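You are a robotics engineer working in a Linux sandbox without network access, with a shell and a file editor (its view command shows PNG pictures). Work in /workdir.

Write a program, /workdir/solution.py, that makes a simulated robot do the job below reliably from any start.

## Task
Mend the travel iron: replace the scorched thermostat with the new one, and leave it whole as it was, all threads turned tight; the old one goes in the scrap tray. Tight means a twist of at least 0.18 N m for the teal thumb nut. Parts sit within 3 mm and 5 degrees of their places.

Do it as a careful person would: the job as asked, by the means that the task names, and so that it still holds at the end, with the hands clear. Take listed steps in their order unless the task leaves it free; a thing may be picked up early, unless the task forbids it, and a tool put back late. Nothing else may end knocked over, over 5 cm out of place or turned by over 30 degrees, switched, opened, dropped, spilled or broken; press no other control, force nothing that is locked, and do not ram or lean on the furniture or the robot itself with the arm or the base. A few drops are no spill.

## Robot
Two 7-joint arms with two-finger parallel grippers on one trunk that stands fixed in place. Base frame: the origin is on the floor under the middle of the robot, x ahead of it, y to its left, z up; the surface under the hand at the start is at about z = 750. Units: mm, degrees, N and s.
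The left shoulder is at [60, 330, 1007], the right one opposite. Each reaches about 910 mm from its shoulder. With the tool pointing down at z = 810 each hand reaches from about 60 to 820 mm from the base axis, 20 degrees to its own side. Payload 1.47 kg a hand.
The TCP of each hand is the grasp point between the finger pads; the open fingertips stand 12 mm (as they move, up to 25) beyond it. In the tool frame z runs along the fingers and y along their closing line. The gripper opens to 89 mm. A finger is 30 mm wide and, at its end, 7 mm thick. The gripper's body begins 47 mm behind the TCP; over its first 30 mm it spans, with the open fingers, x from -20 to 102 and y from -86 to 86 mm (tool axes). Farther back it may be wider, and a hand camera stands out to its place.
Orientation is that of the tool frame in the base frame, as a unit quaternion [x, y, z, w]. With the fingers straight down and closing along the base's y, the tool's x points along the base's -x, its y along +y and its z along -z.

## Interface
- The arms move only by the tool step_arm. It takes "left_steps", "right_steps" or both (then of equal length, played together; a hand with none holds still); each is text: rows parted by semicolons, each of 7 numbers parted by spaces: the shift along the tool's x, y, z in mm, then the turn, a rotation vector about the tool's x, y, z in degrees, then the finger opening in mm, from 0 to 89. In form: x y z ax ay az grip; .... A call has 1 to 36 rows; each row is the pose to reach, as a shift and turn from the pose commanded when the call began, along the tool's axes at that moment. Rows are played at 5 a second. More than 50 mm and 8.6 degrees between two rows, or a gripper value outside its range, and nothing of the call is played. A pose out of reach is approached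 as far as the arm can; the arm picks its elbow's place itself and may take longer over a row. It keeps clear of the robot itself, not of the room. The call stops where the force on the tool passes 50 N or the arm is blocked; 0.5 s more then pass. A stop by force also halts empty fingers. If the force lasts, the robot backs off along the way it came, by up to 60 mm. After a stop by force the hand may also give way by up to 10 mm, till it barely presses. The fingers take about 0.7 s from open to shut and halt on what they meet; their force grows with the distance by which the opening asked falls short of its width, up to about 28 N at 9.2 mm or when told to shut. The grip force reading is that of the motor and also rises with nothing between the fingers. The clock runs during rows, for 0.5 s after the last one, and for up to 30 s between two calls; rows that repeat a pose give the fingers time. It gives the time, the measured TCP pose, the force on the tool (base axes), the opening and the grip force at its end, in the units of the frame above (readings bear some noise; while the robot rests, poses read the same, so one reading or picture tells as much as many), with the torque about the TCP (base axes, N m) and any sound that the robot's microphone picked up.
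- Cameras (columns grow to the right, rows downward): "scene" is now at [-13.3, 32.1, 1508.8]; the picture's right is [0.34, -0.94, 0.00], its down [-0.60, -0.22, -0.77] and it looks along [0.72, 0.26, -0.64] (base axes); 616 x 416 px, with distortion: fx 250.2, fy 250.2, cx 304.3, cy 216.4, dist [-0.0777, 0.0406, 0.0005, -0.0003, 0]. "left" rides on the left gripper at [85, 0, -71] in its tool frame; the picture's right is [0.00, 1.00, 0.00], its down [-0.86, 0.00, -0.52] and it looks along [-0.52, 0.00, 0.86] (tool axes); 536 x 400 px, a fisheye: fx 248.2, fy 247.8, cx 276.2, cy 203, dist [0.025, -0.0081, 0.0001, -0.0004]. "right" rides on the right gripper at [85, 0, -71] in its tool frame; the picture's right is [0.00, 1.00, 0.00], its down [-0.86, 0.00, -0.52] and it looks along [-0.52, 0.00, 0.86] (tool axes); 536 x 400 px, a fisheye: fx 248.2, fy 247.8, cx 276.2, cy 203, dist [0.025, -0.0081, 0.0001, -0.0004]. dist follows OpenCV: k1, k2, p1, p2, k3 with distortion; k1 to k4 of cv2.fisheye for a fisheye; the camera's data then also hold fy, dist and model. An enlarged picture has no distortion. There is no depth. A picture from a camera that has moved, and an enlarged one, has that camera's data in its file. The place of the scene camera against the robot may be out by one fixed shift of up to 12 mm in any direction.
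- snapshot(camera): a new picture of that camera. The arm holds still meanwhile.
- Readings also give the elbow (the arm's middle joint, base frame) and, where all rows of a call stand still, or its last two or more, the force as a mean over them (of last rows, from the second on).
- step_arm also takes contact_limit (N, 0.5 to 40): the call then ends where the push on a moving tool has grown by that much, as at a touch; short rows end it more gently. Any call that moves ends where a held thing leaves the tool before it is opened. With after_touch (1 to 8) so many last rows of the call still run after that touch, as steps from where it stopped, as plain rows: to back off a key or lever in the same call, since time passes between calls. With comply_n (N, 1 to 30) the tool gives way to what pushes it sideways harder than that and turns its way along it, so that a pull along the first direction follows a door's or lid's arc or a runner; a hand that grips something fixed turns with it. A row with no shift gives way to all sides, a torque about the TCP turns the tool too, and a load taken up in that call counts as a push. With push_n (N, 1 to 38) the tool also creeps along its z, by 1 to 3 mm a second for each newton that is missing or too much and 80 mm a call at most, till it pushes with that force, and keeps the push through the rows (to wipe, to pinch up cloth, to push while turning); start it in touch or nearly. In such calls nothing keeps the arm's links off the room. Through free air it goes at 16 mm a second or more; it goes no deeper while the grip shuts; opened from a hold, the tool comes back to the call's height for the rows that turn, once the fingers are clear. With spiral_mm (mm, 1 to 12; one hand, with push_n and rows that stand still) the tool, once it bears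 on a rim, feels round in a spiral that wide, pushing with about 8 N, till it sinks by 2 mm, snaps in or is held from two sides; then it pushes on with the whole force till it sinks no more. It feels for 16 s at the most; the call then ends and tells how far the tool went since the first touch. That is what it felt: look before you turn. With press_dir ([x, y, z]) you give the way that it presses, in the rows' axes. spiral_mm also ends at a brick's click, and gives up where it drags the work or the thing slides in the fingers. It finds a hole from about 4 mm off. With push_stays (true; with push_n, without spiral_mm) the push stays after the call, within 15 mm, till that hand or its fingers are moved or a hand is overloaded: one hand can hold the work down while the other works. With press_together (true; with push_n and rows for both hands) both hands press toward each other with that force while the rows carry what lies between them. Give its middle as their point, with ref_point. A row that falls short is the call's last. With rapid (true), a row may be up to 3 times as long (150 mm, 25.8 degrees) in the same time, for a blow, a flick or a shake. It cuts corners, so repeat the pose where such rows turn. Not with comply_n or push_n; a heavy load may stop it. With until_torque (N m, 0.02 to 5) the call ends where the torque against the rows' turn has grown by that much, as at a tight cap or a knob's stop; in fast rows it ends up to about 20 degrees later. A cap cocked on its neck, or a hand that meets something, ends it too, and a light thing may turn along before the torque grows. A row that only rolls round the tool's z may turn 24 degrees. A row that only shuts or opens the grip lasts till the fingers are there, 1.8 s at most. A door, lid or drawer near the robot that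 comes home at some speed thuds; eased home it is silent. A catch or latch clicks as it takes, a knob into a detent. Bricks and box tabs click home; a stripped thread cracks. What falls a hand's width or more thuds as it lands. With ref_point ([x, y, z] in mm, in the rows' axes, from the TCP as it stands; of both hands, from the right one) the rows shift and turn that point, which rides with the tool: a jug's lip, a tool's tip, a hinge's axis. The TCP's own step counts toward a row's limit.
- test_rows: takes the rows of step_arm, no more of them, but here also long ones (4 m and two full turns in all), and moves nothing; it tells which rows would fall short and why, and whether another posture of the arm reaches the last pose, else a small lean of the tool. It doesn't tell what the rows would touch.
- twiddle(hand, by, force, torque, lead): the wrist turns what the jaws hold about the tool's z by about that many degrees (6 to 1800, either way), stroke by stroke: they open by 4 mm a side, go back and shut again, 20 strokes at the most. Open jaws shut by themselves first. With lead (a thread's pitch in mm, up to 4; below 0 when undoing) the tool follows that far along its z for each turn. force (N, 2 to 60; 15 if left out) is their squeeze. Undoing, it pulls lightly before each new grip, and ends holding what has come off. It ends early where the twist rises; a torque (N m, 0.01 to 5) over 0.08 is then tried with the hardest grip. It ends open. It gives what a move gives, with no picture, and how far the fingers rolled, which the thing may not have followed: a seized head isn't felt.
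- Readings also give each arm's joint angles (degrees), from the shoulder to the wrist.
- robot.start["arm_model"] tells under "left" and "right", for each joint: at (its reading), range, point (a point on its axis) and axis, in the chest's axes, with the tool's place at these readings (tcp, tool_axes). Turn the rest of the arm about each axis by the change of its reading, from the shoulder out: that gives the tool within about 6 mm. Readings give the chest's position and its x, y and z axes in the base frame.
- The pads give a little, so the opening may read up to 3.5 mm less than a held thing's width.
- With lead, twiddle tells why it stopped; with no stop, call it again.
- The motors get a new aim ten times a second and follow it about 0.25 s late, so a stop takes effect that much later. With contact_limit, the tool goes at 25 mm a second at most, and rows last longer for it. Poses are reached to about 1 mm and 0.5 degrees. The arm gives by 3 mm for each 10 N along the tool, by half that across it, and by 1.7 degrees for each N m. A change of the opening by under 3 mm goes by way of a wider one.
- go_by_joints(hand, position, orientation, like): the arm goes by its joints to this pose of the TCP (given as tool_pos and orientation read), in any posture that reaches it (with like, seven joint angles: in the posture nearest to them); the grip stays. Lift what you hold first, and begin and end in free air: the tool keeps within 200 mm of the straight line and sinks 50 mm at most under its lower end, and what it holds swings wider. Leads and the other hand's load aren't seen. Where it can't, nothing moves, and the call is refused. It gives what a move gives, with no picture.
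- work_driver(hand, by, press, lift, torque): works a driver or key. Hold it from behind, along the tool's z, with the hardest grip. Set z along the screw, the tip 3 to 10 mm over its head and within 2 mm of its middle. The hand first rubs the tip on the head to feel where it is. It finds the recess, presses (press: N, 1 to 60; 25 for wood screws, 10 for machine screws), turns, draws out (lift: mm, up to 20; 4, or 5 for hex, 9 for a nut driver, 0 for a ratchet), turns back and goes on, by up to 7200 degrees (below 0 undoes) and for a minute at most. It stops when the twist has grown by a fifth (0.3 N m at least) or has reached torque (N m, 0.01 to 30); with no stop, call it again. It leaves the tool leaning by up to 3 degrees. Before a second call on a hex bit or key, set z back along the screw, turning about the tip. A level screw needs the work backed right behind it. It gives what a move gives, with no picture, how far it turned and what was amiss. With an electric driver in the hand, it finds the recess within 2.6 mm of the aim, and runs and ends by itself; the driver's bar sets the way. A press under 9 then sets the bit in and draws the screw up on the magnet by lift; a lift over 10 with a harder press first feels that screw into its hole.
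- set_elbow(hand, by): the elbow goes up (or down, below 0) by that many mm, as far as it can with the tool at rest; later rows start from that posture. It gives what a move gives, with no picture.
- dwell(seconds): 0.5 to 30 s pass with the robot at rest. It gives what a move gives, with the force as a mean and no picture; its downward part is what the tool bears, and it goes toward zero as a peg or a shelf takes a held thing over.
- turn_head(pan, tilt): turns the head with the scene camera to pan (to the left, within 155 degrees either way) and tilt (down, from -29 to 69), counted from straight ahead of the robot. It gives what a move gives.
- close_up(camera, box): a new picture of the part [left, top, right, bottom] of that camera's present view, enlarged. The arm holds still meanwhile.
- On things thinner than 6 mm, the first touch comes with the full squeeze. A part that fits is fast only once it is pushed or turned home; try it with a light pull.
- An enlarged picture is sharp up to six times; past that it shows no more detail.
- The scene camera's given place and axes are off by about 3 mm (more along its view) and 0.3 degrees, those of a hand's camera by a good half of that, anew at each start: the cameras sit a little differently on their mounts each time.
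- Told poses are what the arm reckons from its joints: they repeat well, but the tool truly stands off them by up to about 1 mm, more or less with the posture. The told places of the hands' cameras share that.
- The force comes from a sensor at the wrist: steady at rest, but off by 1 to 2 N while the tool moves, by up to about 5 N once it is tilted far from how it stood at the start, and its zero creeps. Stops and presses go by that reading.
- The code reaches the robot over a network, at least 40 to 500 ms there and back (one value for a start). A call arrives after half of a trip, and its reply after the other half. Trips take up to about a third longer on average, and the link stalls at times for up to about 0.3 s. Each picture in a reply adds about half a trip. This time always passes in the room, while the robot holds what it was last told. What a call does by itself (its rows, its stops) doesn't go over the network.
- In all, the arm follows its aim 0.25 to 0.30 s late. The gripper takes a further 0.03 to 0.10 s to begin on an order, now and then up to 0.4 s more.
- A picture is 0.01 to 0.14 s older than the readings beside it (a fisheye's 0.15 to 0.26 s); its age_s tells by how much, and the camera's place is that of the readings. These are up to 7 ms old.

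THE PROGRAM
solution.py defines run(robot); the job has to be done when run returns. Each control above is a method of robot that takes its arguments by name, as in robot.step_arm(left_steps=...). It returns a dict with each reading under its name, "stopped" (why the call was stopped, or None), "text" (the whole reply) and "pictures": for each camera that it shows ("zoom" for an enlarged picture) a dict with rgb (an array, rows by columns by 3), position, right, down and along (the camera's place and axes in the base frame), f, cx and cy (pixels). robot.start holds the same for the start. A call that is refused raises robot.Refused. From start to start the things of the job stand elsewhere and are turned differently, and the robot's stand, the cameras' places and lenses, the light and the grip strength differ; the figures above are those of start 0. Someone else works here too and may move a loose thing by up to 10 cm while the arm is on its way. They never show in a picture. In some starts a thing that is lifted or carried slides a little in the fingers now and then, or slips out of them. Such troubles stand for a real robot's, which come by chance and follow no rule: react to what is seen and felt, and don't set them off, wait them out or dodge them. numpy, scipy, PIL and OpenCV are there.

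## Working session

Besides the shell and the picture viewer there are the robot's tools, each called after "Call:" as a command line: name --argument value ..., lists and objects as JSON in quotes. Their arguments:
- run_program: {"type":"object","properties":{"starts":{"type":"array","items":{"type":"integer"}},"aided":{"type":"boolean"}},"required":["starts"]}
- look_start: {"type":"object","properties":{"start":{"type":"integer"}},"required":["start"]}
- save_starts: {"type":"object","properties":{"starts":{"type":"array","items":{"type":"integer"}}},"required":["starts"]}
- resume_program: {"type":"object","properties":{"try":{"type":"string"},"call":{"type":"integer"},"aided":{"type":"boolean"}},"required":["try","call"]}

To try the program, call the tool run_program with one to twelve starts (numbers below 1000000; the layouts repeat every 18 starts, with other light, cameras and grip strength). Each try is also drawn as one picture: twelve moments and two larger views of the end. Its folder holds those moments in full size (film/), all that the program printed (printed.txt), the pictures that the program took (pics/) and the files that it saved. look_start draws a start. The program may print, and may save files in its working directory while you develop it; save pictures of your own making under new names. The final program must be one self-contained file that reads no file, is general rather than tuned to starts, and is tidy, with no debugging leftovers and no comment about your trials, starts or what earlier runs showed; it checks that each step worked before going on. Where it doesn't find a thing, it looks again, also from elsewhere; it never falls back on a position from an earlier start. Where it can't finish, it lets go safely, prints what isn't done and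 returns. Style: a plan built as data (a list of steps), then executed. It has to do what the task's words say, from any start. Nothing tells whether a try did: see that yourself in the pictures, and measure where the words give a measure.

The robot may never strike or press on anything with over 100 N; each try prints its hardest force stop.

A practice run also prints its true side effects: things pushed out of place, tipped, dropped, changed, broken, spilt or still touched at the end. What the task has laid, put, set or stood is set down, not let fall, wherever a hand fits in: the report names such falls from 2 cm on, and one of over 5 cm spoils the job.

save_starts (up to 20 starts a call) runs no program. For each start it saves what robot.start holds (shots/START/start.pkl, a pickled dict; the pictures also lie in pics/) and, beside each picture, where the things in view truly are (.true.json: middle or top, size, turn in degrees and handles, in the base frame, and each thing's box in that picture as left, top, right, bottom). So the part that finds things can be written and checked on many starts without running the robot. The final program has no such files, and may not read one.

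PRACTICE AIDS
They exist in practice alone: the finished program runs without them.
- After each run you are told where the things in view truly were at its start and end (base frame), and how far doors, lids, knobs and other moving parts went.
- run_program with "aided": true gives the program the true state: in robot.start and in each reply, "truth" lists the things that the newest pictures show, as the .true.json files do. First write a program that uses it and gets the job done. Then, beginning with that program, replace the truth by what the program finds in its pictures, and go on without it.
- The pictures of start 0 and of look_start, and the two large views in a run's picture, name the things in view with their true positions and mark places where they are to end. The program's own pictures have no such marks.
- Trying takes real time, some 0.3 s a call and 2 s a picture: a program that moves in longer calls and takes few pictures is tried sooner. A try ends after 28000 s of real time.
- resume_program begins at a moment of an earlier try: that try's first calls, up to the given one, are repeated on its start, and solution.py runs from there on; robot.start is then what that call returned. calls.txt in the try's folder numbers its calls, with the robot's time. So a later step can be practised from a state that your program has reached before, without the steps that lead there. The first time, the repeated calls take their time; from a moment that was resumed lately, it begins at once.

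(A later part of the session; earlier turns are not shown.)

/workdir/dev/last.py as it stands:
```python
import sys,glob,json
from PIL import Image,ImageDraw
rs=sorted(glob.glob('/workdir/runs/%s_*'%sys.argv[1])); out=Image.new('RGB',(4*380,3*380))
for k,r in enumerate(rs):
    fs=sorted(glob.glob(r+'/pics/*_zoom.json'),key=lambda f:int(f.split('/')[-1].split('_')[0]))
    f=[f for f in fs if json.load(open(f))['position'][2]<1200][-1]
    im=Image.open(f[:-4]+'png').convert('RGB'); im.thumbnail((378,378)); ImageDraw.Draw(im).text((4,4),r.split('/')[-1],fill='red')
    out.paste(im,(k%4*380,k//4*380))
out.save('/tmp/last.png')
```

Call:
run_program --starts '[200,201,202,203,204,205,206,207,208,209,210,211]'

```text
start 200: the program ran to its end; ended at 1052 s after 432 calls; force stops 0; side effects: none; picture: runs/029_start200/film.png
truly, at the start (base frame, mm): new thermostat middle [591.0, -13.0, 770.0], turned 118.0 degrees; teal iron skirt middle [693.0, 202.0, 780.0], turned -90.0 degrees; grey heat wheel middle [693.0, 180.0, 805.0], turned -90.0 degrees; blue water tank middle [693.0, 243.0, 814.0], turned -90.0 degrees; white iron handle middle [693.0, 183.0, 828.0], turned -90.0 degrees; teal thumb nut middle [693.0, 232.0, 867.0], turned -90.0 degrees; scrap tray top [714.0, 13.0, 754.0], turned -158.0 degrees; scrap tray middle [714.0, 13.0, 762.0], turned -158.0 degrees; iron soleplate middle [693.0, 202.0, 813.0], turned -90.0 degrees
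truly, at the end (base frame, mm): new thermostat middle [694.0, 180.0, 790.0], turned 91.0 degrees; teal iron skirt middle [693.0, 202.0, 780.0], turned -89.0 degrees; grey heat wheel middle [694.0, 180.0, 805.0], turned -89.0 degrees; blue water tank middle [692.0, 243.0, 814.0], turned -89.0 degrees; white iron handle middle [693.0, 183.0, 828.0], turned -89.0 degrees; teal thumb nut middle [693.0, 232.0, 867.0], turned 15.0 degrees; scorched thermostat middle [701.0, 7.0, 774.0], turned -68.0 degrees; scrap tray top [714.0, 13.0, 754.0], turned -158.0 degrees
The iron is mended.

start 201: the program ran to its end; ended at 1107 s after 560 calls; force stops 0; side effects: none; picture: runs/029_start201/film.png
truly, at the start (base frame, mm): new thermostat middle [657.0, -36.0, 770.0], turned 79.0 degrees; teal iron skirt middle [643.0, 152.0, 780.0], turned -90.0 degrees; grey heat wheel middle [643.0, 130.0, 805.0], turned -90.0 degrees; blue water tank middle [643.0, 193.0, 814.0], turned -90.0 degrees; white iron handle middle [643.0, 133.0, 828.0], turned -90.0 degrees; teal thumb nut middle [643.0, 182.0, 867.0], turned -90.0 degrees; scrap tray top [763.0, -100.0, 754.0], turned -90.0 degrees; iron soleplate middle [643.0, 152.0, 813.0], turned -90.0 degrees
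truly, at the end (base frame, mm): new thermostat middle [643.0, 129.0, 790.0], turned 90.0 degrees; teal iron skirt middle [643.0, 151.0, 780.0], turned -90.0 degrees; grey heat wheel middle [643.0, 129.0, 805.0], turned -90.0 degrees; blue water tank middle [644.0, 192.0, 814.0], turned -90.0 degrees; white iron handle middle [643.0, 132.0, 828.0], turned -90.0 degrees; teal thumb nut middle [643.0, 181.0, 867.0], turned 39.0 degrees; scorched thermostat middle [763.0, -100.0, 774.0], turned 0.0 degrees; scrap tray top [763.0, -100.0, 754.0], turned -90.0 degrees
Trying again: the new thermostat is not where it should be.
The iron is mended.

start 202: the program ran to its end; ended at 1132 s after 550 calls; force stops 0; side effects: none; picture: runs/029_start202/film.png
truly, at the start (base frame, mm): new thermostat middle [698.0, -103.0, 770.0], turned -28.0 degrees; teal iron skirt middle [693.0, 152.0, 780.0], turned -90.0 degrees; grey heat wheel middle [693.0, 130.0, 805.0], turned -90.0 degrees; blue water tank middle [693.0, 193.0, 814.0], turned -90.0 degrees; white iron handle middle [693.0, 133.0, 828.0], turned -90.0 degrees; teal thumb nut middle [693.0, 182.0, 867.0], turned -90.0 degrees; scrap tray top [586.0, -123.0, 754.0], turned -120.0 degrees; scrap tray middle [586.0, -123.0, 762.0], turned -120.0 degrees
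truly, at the end (base frame, mm): new thermostat middle [694.0, 131.0, 790.0], turned -89.0 degrees; teal iron skirt middle [694.0, 153.0, 780.0], turned -89.0 degrees; grey heat wheel middle [694.0, 130.0, 805.0], turned -88.0 degrees; blue water tank middle [693.0, 194.0, 814.0], turned -89.0 degrees; white iron handle middle [694.0, 134.0, 828.0], turned -89.0 degrees; teal thumb nut middle [693.0, 183.0, 867.0], turned 18.0 degrees; scorched thermostat middle [587.0, -123.0, 774.0], turned -30.0 degrees; scrap tray top [586.0, -123.0, 754.0], turned -120.0 degrees
Trying again: the left arm stopped on its way: stopped in row 13 (left hand): the held thing left the tool; the commanded pose is now the measured one.
The iron is mended.

start 203: the program ran to its end; ended at 1287 s after 539 calls; force stops 0; side effects: none; picture: runs/029_start203/film.png
truly, at the start (base frame, mm): new thermostat middle [426.0, 11.0, 770.0], turned 41.0 degrees; teal iron skirt middle [593.0, 202.0, 780.0], turned -90.0 degrees; grey heat wheel middle [593.0, 180.0, 805.0], turned -90.0 degrees; blue water tank middle [593.0, 243.0, 814.0], turned -90.0 degrees; white iron handle middle [593.0, 183.0, 828.0], turned -90.0 degrees; teal thumb nut middle [593.0, 232.0, 867.0], turned -90.0 degrees; scrap tray top [529.0, -90.0, 754.0], turned 99.0 degrees; scrap tray middle [529.0, -90.0, 762.0], turned 99.0 degrees; iron soleplate middle [593.0, 202.0, 813.0], turned -90.0 degrees
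truly, at the end (base frame, mm): new thermostat middle [594.0, 180.0, 790.0], turned 90.0 degrees; teal iron skirt middle [594.0, 202.0, 780.0], turned -90.0 degrees; grey heat wheel middle [594.0, 180.0, 805.0], turned -89.0 degrees; blue water tank middle [593.0, 243.0, 814.0], turned -90.0 degrees; white iron handle middle [593.0, 183.0, 828.0], turned -90.0 degrees; teal thumb nut middle [593.0, 232.0, 867.0], turned 49.0 degrees; scorched thermostat middle [530.0, -91.0, 774.0], turned -81.0 degrees; scrap tray top [529.0, -90.0, 754.0], turned 99.0 degrees
Trying again: the water tank slipped out of the fingers.
Trying again: the left arm stopped on its way: stopped in row 12 (left hand): the held thing left the tool; the commanded pose is now the measured one.
The iron is mended.

start 204: the program ran to its end; ended at 1040 s after 468 calls; force stops 0; side effects: none; picture: runs/029_start204/film.png
truly, at the start (base frame, mm): new thermostat middle [624.0, -52.0, 770.0], turned 168.0 degrees; teal iron skirt middle [643.0, 102.0, 780.0], turned -90.0 degrees; grey heat wheel middle [643.0, 80.0, 805.0], turned -90.0 degrees; blue water tank middle [643.0, 143.0, 814.0], turned -90.0 degrees; white iron handle middle [643.0, 83.0, 828.0], turned -90.0 degrees; teal thumb nut middle [643.0, 132.0, 867.0], turned -90.0 degrees; scrap tray top [650.0, -153.0, 754.0], turned 93.0 degrees; scrap tray middle [650.0, -153.0, 762.0], turned 93.0 degrees
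truly, at the end (base frame, mm): new thermostat middle [644.0, 81.0, 790.0], turned 91.0 degrees; teal iron skirt middle [644.0, 103.0, 780.0], turned -89.0 degrees; grey heat wheel middle [645.0, 81.0, 805.0], turned -89.0 degrees; blue water tank middle [643.0, 144.0, 814.0], turned -89.0 degrees; white iron handle middle [644.0, 85.0, 828.0], turned -89.0 degrees; teal thumb nut middle [643.0, 133.0, 867.0], turned 44.0 degrees; scorched thermostat middle [650.0, -153.0, 774.0], turned -87.0 degrees; scrap tray top [650.0, -153.0, 754.0], turned 93.0 degrees
The iron is mended.

start 205: the program ran to its end; ended at 1104 s after 513 calls; force stops 0; side effects: none; picture: runs/029_start205/film.png
truly, at the start (base frame, mm): new thermostat middle [618.0, 34.0, 770.0], turned -56.0 degrees; teal iron skirt middle [593.0, 202.0, 780.0], turned -90.0 degrees; grey heat wheel middle [593.0, 180.0, 805.0], turned -90.0 degrees; blue water tank middle [593.0, 243.0, 814.0], turned -90.0 degrees; white iron handle middle [593.0, 183.0, 828.0], turned -90.0 degrees; teal thumb nut middle [593.0, 232.0, 867.0], turned -90.0 degrees; scrap tray top [713.0, -50.0, 754.0], turned -90.0 degrees
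truly, at the end (base frame, mm): new thermostat middle [594.0, 180.0, 790.0], turned -90.0 degrees; teal iron skirt middle [594.0, 202.0, 780.0], turned -90.0 degrees; grey heat wheel middle [594.0, 180.0, 805.0], turned -90.0 degrees; blue water tank middle [593.0, 243.0, 814.0], turned -90.0 degrees; white iron handle middle [593.0, 183.0, 828.0], turned -90.0 degrees; teal thumb nut middle [593.0, 232.0, 867.0], turned 41.0 degrees; scorched thermostat middle [713.0, -65.0, 774.0], turned -90.0 degrees; scrap tray top [713.0, -50.0, 754.0], turned -90.0 degrees
The iron is mended.

start 206: the program ran to its end; ended at 1201 s after 581 calls; force stops 0; side effects: none; picture: runs/029_start206/film.png
truly, at the start (base frame, mm): new thermostat middle [665.0, -35.0, 770.0], turned 41.0 degrees; teal iron skirt middle [693.0, 152.0, 780.0], turned -90.0 degrees; grey heat wheel middle [693.0, 130.0, 805.0], turned -90.0 degrees; blue water tank middle [693.0, 193.0, 814.0], turned -90.0 degrees; white iron handle middle [693.0, 133.0, 828.0], turned -90.0 degrees; teal thumb nut middle [693.0, 182.0, 867.0], turned -90.0 degrees; scrap tray top [813.0, -100.0, 754.0], turned -90.0 degrees
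truly, at the end (base frame, mm): new thermostat middle [693.0, 129.0, 790.0], turned 90.0 degrees; teal iron skirt middle [694.0, 151.0, 780.0], turned -90.0 degrees; grey heat wheel middle [694.0, 129.0, 805.0], turned -90.0 degrees; blue water tank middle [693.0, 193.0, 814.0], turned -90.0 degrees; white iron handle middle [693.0, 133.0, 828.0], turned -90.0 degrees; teal thumb nut middle [693.0, 181.0, 867.0], turned 31.0 degrees; scorched thermostat middle [814.0, -100.0, 774.0], turned 0.0 degrees; scrap tray top [813.0, -100.0, 754.0], turned -90.0 degrees
Trying again: the water tank is not where it should be.
Trying again: the water tank slipped out of the fingers.
The iron is mended.

start 207: the program ran to its end; ended at 1029 s after 494 calls; force stops 0; side effects: none; picture: runs/029_start207/film.png
truly, at the start (base frame, mm): new thermostat middle [552.0, -85.0, 770.0], turned 171.0 degrees; teal iron skirt middle [693.0, 102.0, 780.0], turned -90.0 degrees; grey heat wheel middle [693.0, 80.0, 805.0], turned -90.0 degrees; blue water tank middle [693.0, 143.0, 814.0], turned -90.0 degrees; white iron handle middle [693.0, 83.0, 828.0], turned -90.0 degrees; teal thumb nut middle [693.0, 132.0, 867.0], turned -90.0 degrees; scrap tray top [813.0, -150.0, 754.0], turned -90.0 degrees; iron soleplate middle [693.0, 102.0, 813.0], turned -90.0 degrees
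truly, at the end (base frame, mm): new thermostat middle [694.0, 81.0, 790.0], turned 91.0 degrees; teal iron skirt middle [693.0, 103.0, 780.0], turned -89.0 degrees; grey heat wheel middle [694.0, 80.0, 805.0], turned -87.0 degrees; blue water tank middle [692.0, 144.0, 814.0], turned -88.0 degrees; white iron handle middle [693.0, 84.0, 828.0], turned -88.0 degrees; teal thumb nut middle [692.0, 133.0, 867.0], turned 49.0 degrees; scorched thermostat middle [814.0, -151.0, 774.0], turned 0.0 degrees; scrap tray top [813.0, -150.0, 754.0], turned -90.0 degrees
The iron is mended.

start 208: the program ran to its end; ended at 933 s after 425 calls; force stops 0; side effects: none; picture: runs/029_start208/film.png
truly, at the start (base frame, mm): new thermostat middle [435.0, -146.0, 770.0], turned -148.0 degrees; teal iron skirt middle [543.0, 52.0, 780.0], turned -90.0 degrees; grey heat wheel middle [543.0, 30.0, 805.0], turned -90.0 degrees; blue water tank middle [543.0, 93.0, 814.0], turned -90.0 degrees; white iron handle middle [543.0, 33.0, 828.0], turned -90.0 degrees; teal thumb nut middle [543.0, 82.0, 867.0], turned -90.0 degrees; scrap tray top [484.0, -244.0, 754.0], turned -93.0 degrees; scrap tray middle [484.0, -244.0, 762.0], turned -93.0 degrees; iron soleplate middle [543.0, 52.0, 813.0], turned -90.0 degrees
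truly, at the end (base frame, mm): new thermostat middle [544.0, 31.0, 790.0], turned -89.0 degrees; teal iron skirt middle [544.0, 53.0, 780.0], turned -89.0 degrees; grey heat wheel middle [545.0, 31.0, 805.0], turned -87.0 degrees; blue water tank middle [543.0, 95.0, 814.0], turned -88.0 degrees; white iron handle middle [544.0, 34.0, 828.0], turned -89.0 degrees; teal thumb nut middle [543.0, 83.0, 867.0], turned 44.0 degrees; scorched thermostat middle [485.0, -229.0, 774.0], turned -94.0 degrees; scrap tray top [484.0, -244.0, 754.0], turned -93.0 degrees
The iron is mended.

start 209: the program ran to its end; ended at 1064 s after 497 calls; force stops 0; side effects: none; picture: runs/029_start209/film.png
truly, at the start (base frame, mm): new thermostat middle [520.0, 47.0, 770.0], turned -131.0 degrees; teal iron skirt middle [643.0, 202.0, 780.0], turned -90.0 degrees; grey heat wheel middle [643.0, 180.0, 805.0], turned -90.0 degrees; blue water tank middle [643.0, 243.0, 814.0], turned -90.0 degrees; white iron handle middle [643.0, 183.0, 828.0], turned -90.0 degrees; teal thumb nut middle [643.0, 232.0, 867.0], turned -90.0 degrees; scrap tray top [661.0, -16.0, 754.0], turned -9.0 degrees; iron soleplate middle [643.0, 202.0, 813.0], turned -90.0 degrees
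truly, at the end (base frame, mm): new thermostat middle [644.0, 179.0, 790.0], turned -90.0 degrees; teal iron skirt middle [644.0, 201.0, 780.0], turned -90.0 degrees; grey heat wheel middle [645.0, 179.0, 805.0], turned -88.0 degrees; blue water tank middle [643.0, 243.0, 814.0], turned -89.0 degrees; white iron handle middle [643.0, 183.0, 828.0], turned -89.0 degrees; teal thumb nut middle [643.0, 231.0, 867.0], turned 48.0 degrees; scorched thermostat middle [661.0, -16.0, 774.0], turned -99.0 degrees; scrap tray top [661.0, -16.0, 754.0], turned -9.0 degrees
Trying again: the new thermostat is not where it should be.
The iron is mended.

start 210: the program ran to its end; ended at 1355 s after 652 calls; force stops 0; side effects: none; picture: runs/029_start210/film.png
truly, at the start (base frame, mm): new thermostat middle [655.0, -86.0, 770.0], turned 107.0 degrees; teal iron skirt middle [643.0, 102.0, 780.0], turned -90.0 degrees; grey heat wheel middle [643.0, 80.0, 805.0], turned -90.0 degrees; blue water tank middle [643.0, 143.0, 814.0], turned -90.0 degrees; white iron handle middle [643.0, 83.0, 828.0], turned -90.0 degrees; teal thumb nut middle [643.0, 132.0, 867.0], turned -90.0 degrees; scrap tray top [578.0, -189.0, 754.0], turned -129.0 degrees; scrap tray middle [578.0, -189.0, 762.0], turned -129.0 degrees
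truly, at the end (base frame, mm): new thermostat middle [644.0, 79.0, 790.0], turned 91.0 degrees; teal iron skirt middle [642.0, 101.0, 780.0], turned -89.0 degrees; grey heat wheel middle [644.0, 78.0, 805.0], turned -123.0 degrees; white iron handle middle [643.0, 82.0, 828.0], turned -88.0 degrees; teal thumb nut middle [642.0, 131.0, 867.0], turned 14.0 degrees; scorched thermostat middle [577.0, -190.0, 774.0], turned -39.0 degrees; scrap tray top [578.0, -189.0, 754.0], turned -129.0 degrees
Trying again: the skirt slipped out of the fingers.
Trying again: the heat wheel sticks 4 mm over its seat.
The iron is mended.

start 211: the program ran to its end; ended at 1049 s after 481 calls; force stops 0; side effects: none; picture: runs/029_start211/film.png
truly, at the start (base frame, mm): new thermostat middle [518.0, -227.0, 770.0], turned 135.0 degrees; teal iron skirt middle [693.0, 52.0, 780.0], turned -90.0 degrees; grey heat wheel middle [693.0, 30.0, 805.0], turned -90.0 degrees; blue water tank middle [693.0, 93.0, 814.0], turned -90.0 degrees; white iron handle middle [693.0, 33.0, 828.0], turned -90.0 degrees; teal thumb nut middle [693.0, 82.0, 867.0], turned -90.0 degrees; scrap tray top [559.0, -22.0, 754.0], turned 50.0 degrees; scrap tray middle [559.0, -22.0, 762.0], turned 50.0 degrees; iron soleplate middle [693.0, 52.0, 813.0], turned -90.0 degrees
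truly, at the end (base frame, mm): teal iron skirt middle [693.0, 52.0, 780.0], turned -89.0 degrees; grey heat wheel middle [694.0, 30.0, 805.0], turned -88.0 degrees; blue water tank middle [692.0, 93.0, 814.0], turned -89.0 degrees; white iron handle middle [693.0, 33.0, 828.0], turned -89.0 degrees; teal thumb nut middle [692.0, 82.0, 867.0], turned 35.0 degrees; scorched thermostat middle [559.0, -21.0, 774.0], turned -40.0 degrees; scrap tray top [559.0, -22.0, 754.0], turned 50.0 degrees
Trying again: the skirt slipped out of the fingers.
The iron is mended.
```

```bash
cd /workdir && md5sum solution.py && python dev/last.py 029 && grep -c twiddle runs/029_*/calls.txt
```

```text
4047ae9df07d97cd201c43492e3a8a47  solution.py
runs/029_start200/calls.txt:11
runs/029_start201/calls.txt:11
runs/029_start202/calls.txt:11
runs/029_start203/calls.txt:11
runs/029_start204/calls.txt:11
runs/029_start205/calls.txt:11
runs/029_start206/calls.txt:11
runs/029_start207/calls.txt:11
runs/029_start208/calls.txt:11
runs/029_start209/calls.txt:11
runs/029_start210/calls.txt:11
runs/029_start211/calls.txt:11
```

View /tmp/last.png

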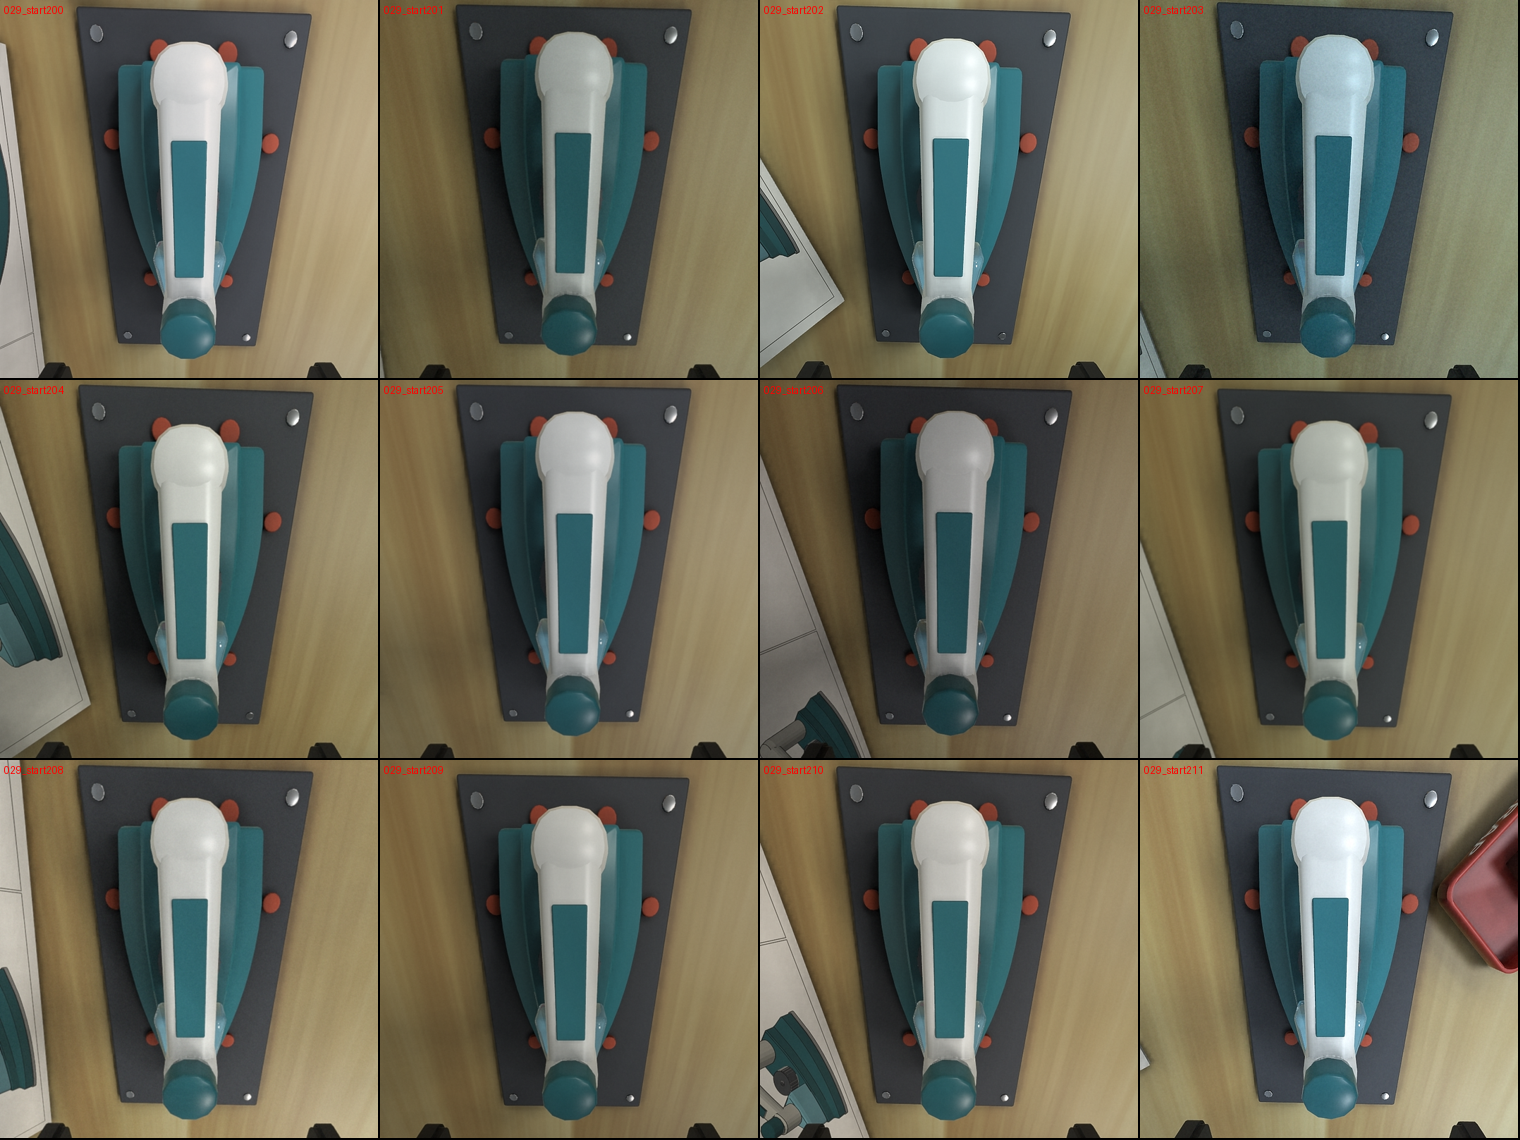

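```bash
cd /workdir && cat runs/029_start210/printed.txt | head -80; echo ------; cat runs/029_start211/printed.txt | head -60; ls runs/029_start210 runs/029_start210/pics | head -120
```

```text
Trying again: the skirt slipped out of the fingers.
Trying again: the heat wheel sticks 4 mm over its seat.
The iron is mended.
------
Trying again: the skirt slipped out of the fingers.
The iron is mended.
runs/029_start210:
calls.txt
film
film.png
pics
printed.txt
solution.py

runs/029_start210/pics:
000_left.json
000_left.png
000_right.json
000_right.png
000_scene.json
000_scene.png
005_scene.json
005_scene.png
006_zoom.json
006_zoom.png
007_zoom.json
007_zoom.png
008_zoom.json
008_zoom.png
015_zoom.json
015_zoom.png
018_zoom.json
018_zoom.png
021_zoom.json
021_zoom.png
028_zoom.json
028_zoom.png
033_zoom.json
033_zoom.png
038_zoom.json
038_zoom.png
044_zoom.json
044_zoom.png
045_zoom.json
045_zoom.png
047_zoom.json
047_zoom.png
048_zoom.json
048_zoom.png
049_zoom.json
049_zoom.png
057_zoom.json
057_zoom.png
071_zoom.json
071_zoom.png
077_zoom.json
077_zoom.png
086_zoom.json
086_zoom.png
092_zoom.json
092_zoom.png
102_zoom.json
102_zoom.png
108_zoom.json
108_zoom.png
116_zoom.json
116_zoom.png
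123_zoom.json
123_zoom.png
131_zoom.json
131_zoom.png
137_zoom.json
137_zoom.png
144_zoom.json
144_zoom.png
150_zoom.json
150_zoom.png
161_zoom.json
161_zoom.png
167_zoom.json
167_zoom.png
174_zoom.json
174_zoom.png
179_zoom.json
179_zoom.png
188_zoom.json
188_zoom.png
199_zoom.json
199_zoom.png
200_zoom.json
200_zoom.png
201_zoom.json
201_zoom.png
202_zoom.json
202_zoom.png
203_zoom.json
203_zoom.png
204_zoom.json
204_zoom.png
205_zoom.json
205_zoom.png
206_zoom.json
206_zoom.png
212_zoom.json
212_zoom.png
217_zoom.json
217_zoom.png
222_zoom.json
222_zoom.png
229_zoom.json
229_zoom.png
234_zoom.json
234_zoom.png
243_zoom.json
243_zoom.png
248_zoom.json
248_zoom.png
255_zoom.json
255_zoom.png
264_zoom.json
264_zoom.png
267_zoom.json
267_zoom.png
270_zoom.json
270_zoom.png
274_zoom.json
```

```bash
cd /workdir && cat dev/mont.py && ls runs/029_start211/pics | grep png | tr '\n' ' ' && python dev/mont.py 029_start211 120 260 300 && cp /tmp/m.png /tmp/m211.png; python dev/mont.py 029_start210 225 330 300 && cp /tmp/m.png /tmp/m210.png
```

```text
import sys,glob,json
from PIL import Image,ImageDraw
# mont.py RUN from to [size] [hand]
run,a,b=sys.argv[1],int(sys.argv[2]),int(sys.argv[3]); S=int(sys.argv[4]) if len(sys.argv)>4 else 220
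num=lambda f:int(f.split('/')[-1].split('_')[0])
fs=[f for f in sorted(glob.glob('/workdir/runs/%s/pics/*_zoom.png'%run),key=num) if a<=num(f)<=b]
if len(sys.argv)>5: fs=[f for f in fs if json.load(open(f[:-3]+'json'))['position'][2]<1300]
W=1540//S; out=Image.new('RGB',(W*S,-(-len(fs)//W)*S))
for k,f in enumerate(fs):
    im=Image.open(f).convert('RGB'); im.thumbnail((S-2,S-2)); ImageDraw.Draw(im).text((4,4),str(num(f)),fill='red'); out.paste(im,(k%W*S,k//W*S))
out.save('/tmp/m.png')
000_left.png 000_right.png 000_scene.png 005_scene.png 006_zoom.png 007_zoom.png 013_zoom.png 016_zoom.png 020_zoom.png 026_zoom.png 031_zoom.png 036_zoom.png 042_zoom.png 044_zoom.png 045_zoom.png 046_zoom.png 047_zoom.png 055_zoom.png 069_zoom.png 075_zoom.png 084_zoom.png 090_zoom.png 098_zoom.png 104_zoom.png 112_zoom.png 119_zoom.png 127_zoom.png 133_zoom.png 142_zoom.png 148_zoom.png 157_zoom.png 163_zoom.png 172_zoom.png 177_zoom.png 190_zoom.png 196_zoom.png 205_zoom.png 210_zoom.png 218_zoom.png 222_zoom.png 225_zoom.png 235_zoom.png 241_zoom.png 247_zoom.png 255_zoom.png 260_zoom.png 274_zoom.png 276_zoom.png 281_zoom.png 292_zoom.png 302_zoom.png 303_zoom.png 304_zoom.png 305_zoom.png 306_zoom.png 307_zoom.png 308_zoom.png 309_zoom.png 314_zoom.png 318_zoom.png 323_zoom.png 329_zoom.png 334_zoom.png 341_zoom.png 346_zoom.png 351_zoom.png 361_zoom.png 363_zoom.png 369_zoom.png 376_zoom.png 381_zoom.png 395_zoom.png 397_zoom.png 402_zoom.png 409_zoom.png 414_zoom.png 426_zoom.png 428_zoom.png 434_zoom.png 441_zoom.png 448_zoom.png 459_zoom.png 461_zoom.png 466_zoom.png 473_zoom.png 479_zoom.png 506_zoom.png 508_zoom.png 512_zoom.png 517_zoom.png 518_zoom.png 519_zoom.png 
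```

View /tmp/m211.png

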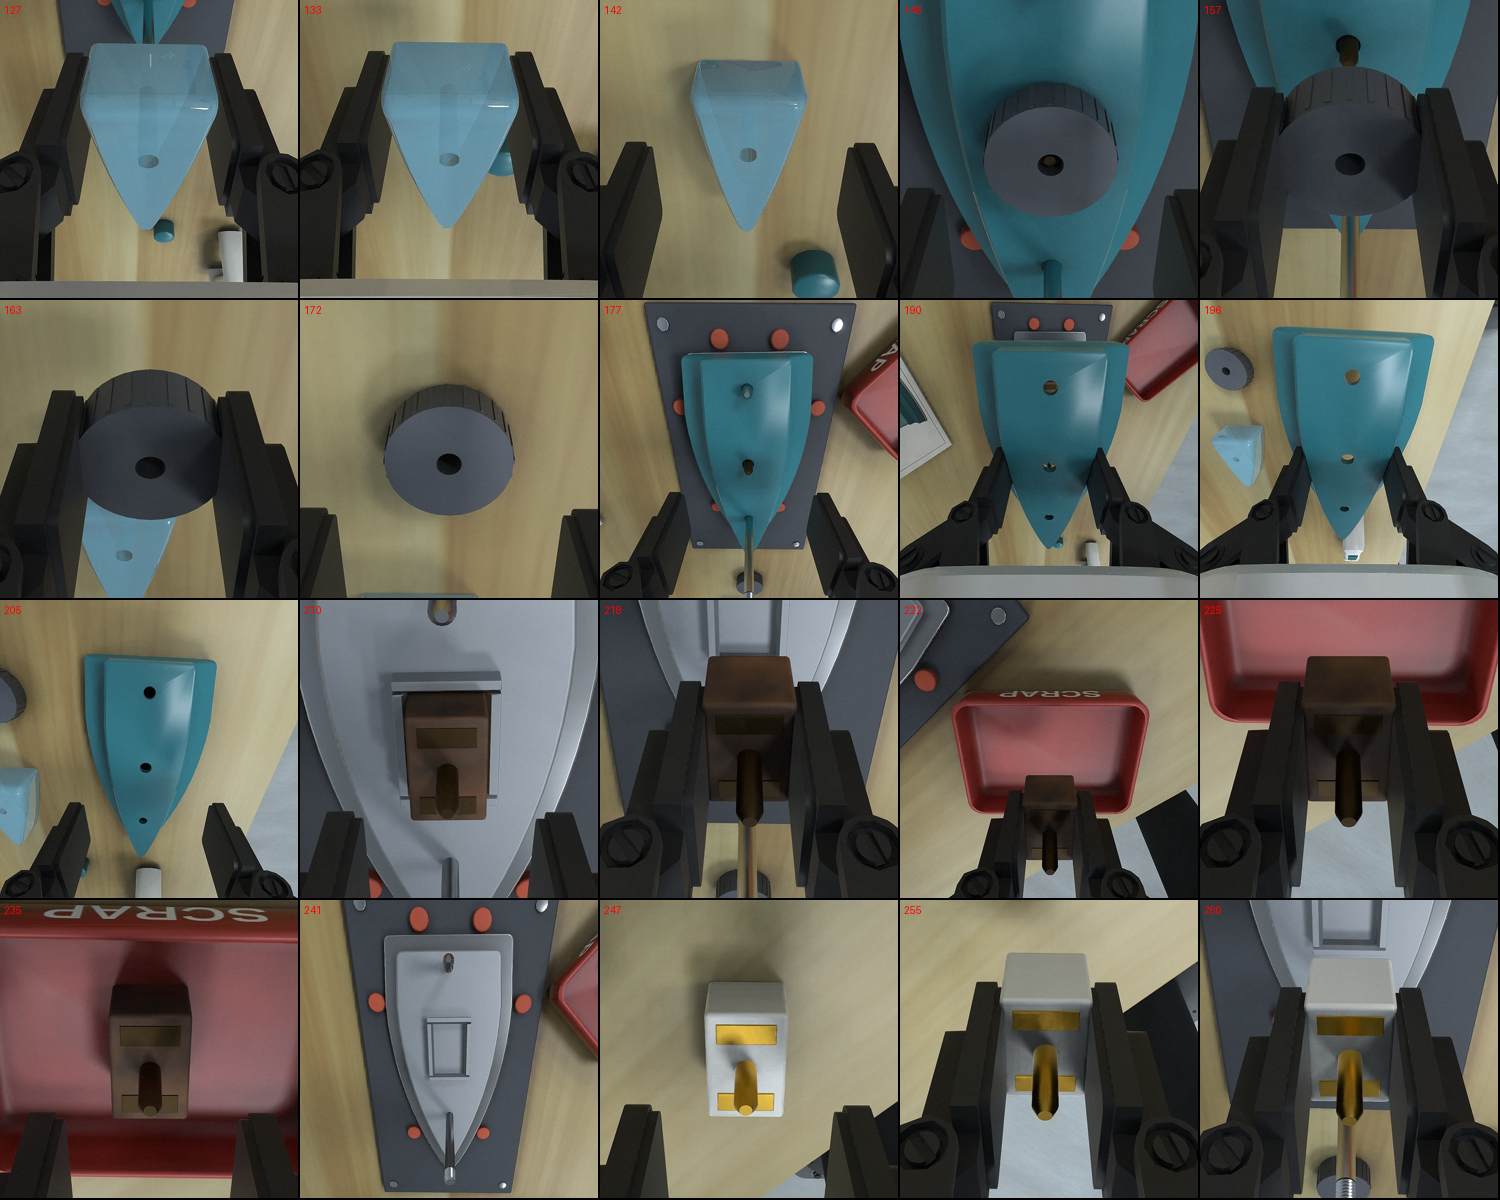

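View /tmp/m210.png

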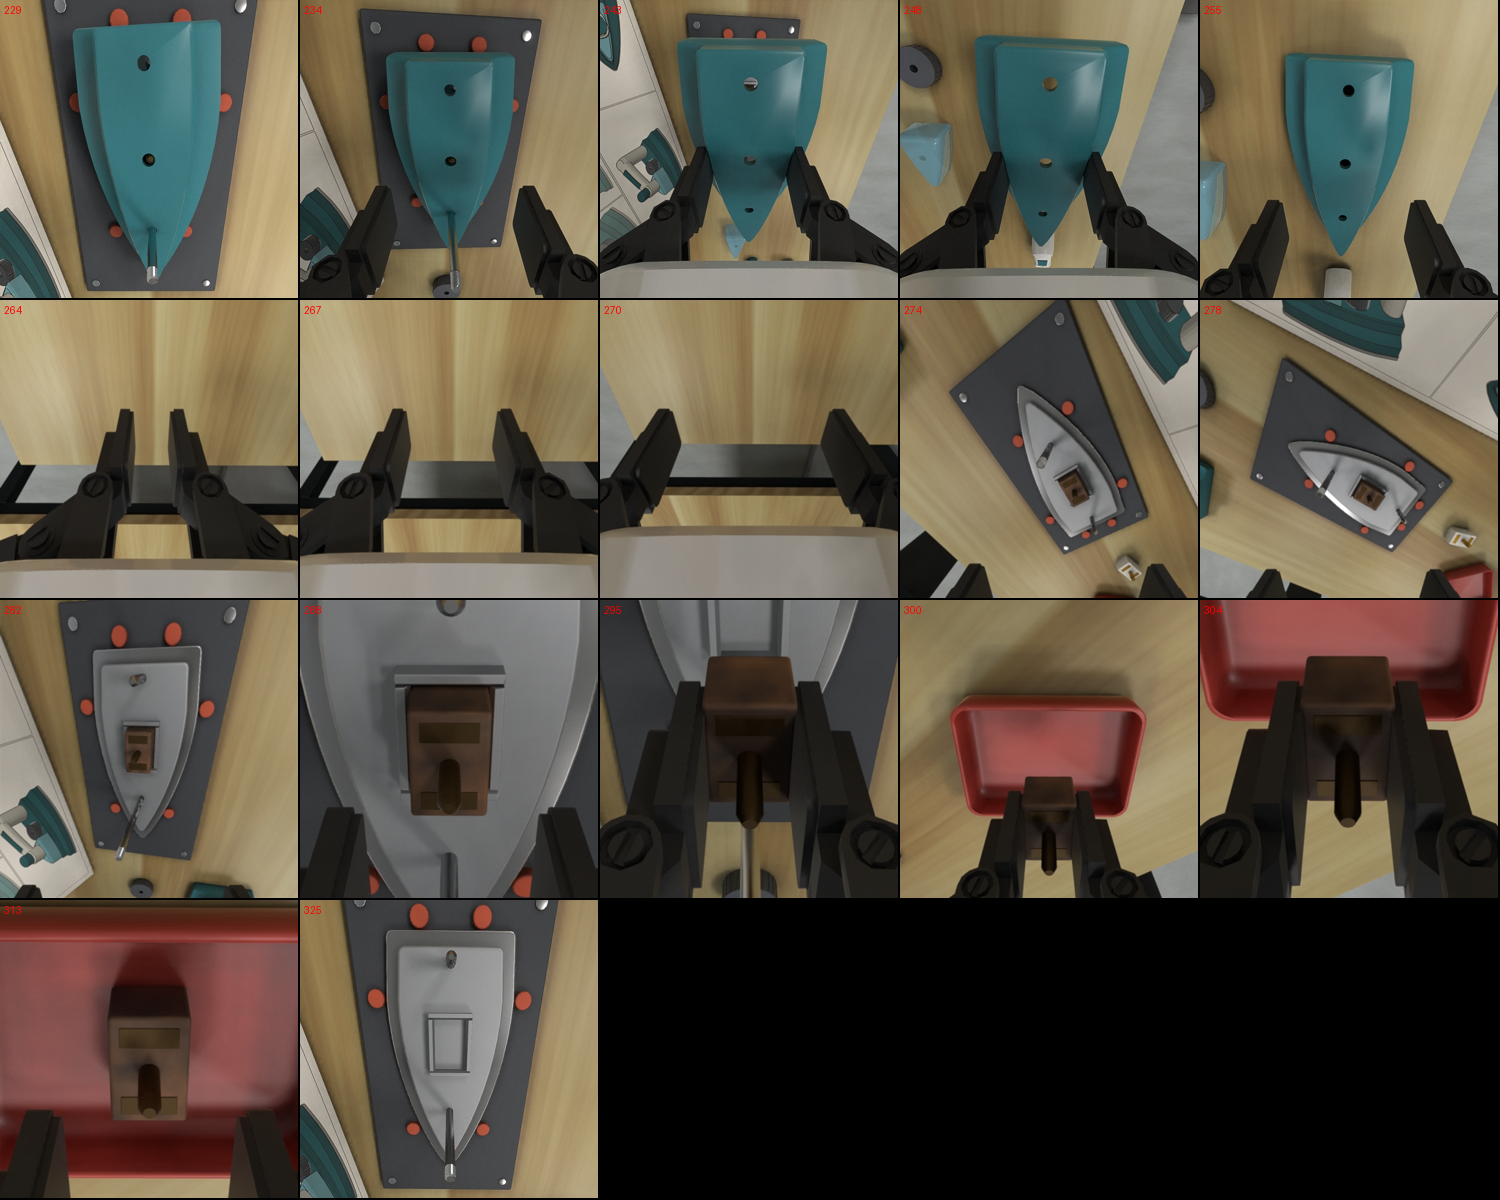

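```bash
cd /workdir && python dev/mont.py 029_start211 270 400 256 hand && cp /tmp/m.png /tmp/m211.png; python dev/mont.py 029_start210 385 520 256 hand && cp /tmp/m.png /tmp/m210.png; grep -n "sticks" -B30 -A12 solution.py | sed -n 1,140p
```

```text
1523-        self.set_down(arm, self.poses[TRAY] @ in_tray)
1524-
1525-    # ---- fitting
1526-
1527-    def insert(self, arm, goal):
1528-        part = arm.load
1529-        self.hover(arm, goal)
1530-        if lean_of(arm.aim) > (6 if part is NUT else 15):
1531-            raise Mishap(f"the {part.name} has turned too far in the fingers")
1532-        self.ease_in(arm, goal, THREAD + 0.7 if part is NUT else SEATED)
1533-        self.stack.append(part)
1534-        if part is NUT:
1535-            self.screw(arm, goal)
1536-        else:
1537-            self.release(arm, goal)
1538-        arm = self.measure_iron()
1539-        seat = self.poses[part]
1540-        self.measure(arm, part)
1541-        error = six_of(inv(seat) @ self.poses[part])
1542-        if norm(error[:3]) > 2.5 or abs(error[5]) > 3.5:
1543-            raise Mishap(f"the {part.name} does not sit right")
1544-
1545-    def ease_in(self, arm, goal, tolerance):
1546-        """Lower a part on its pins; where it catches, aim anew, and then a little to each side."""
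1547-        part, stud = arm.load, apply(self.poses[SOLE], STUD)
1548-        lowest, tries = np.inf, 0
1549-        while not self.lower(arm, goal, 3.5 if lowest == np.inf else 6, tolerance):
1550-            height = self.height(arm, goal)
1551-            lowest, tries = (height, 0) if height < lowest - 2 else (lowest, tries + 1)
1552-            if tries > 12:
1553:                raise Mishap(f"the {part.name} sticks {height:.0f} mm over its seat")
1554-            if part in (SKIRT, HANDLE) and height < REAR_PIN and tries % 3:
1555-                nudged = about(stud, turn(z=0.6 * (tries // 3 + 1) * (-1) ** (tries % 3))) @ goal
1556-            else:
1557-                nudged = shift(*apply(turn(z=137.5 * tries), (0.7 * np.sqrt(tries), 0, 0))) @ goal
1558-            arm.feel(raised(nudged @ inv(arm.hold), height + 3), 12)
1559-
1560-    def screw(self, arm, goal):
1561-        """Run the held nut down, and see that it is tight at two tries in a row."""
1562-        arm.load, self.poses[NUT] = None, goal
1563-        grips = NUT.rests[0].grips
1564-        square = min((goal @ grip.pose for grip in grips), key=lambda tool: angle(tool[:3, 0], arm.aim[:3, 0]))
1565-        tight = []
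```

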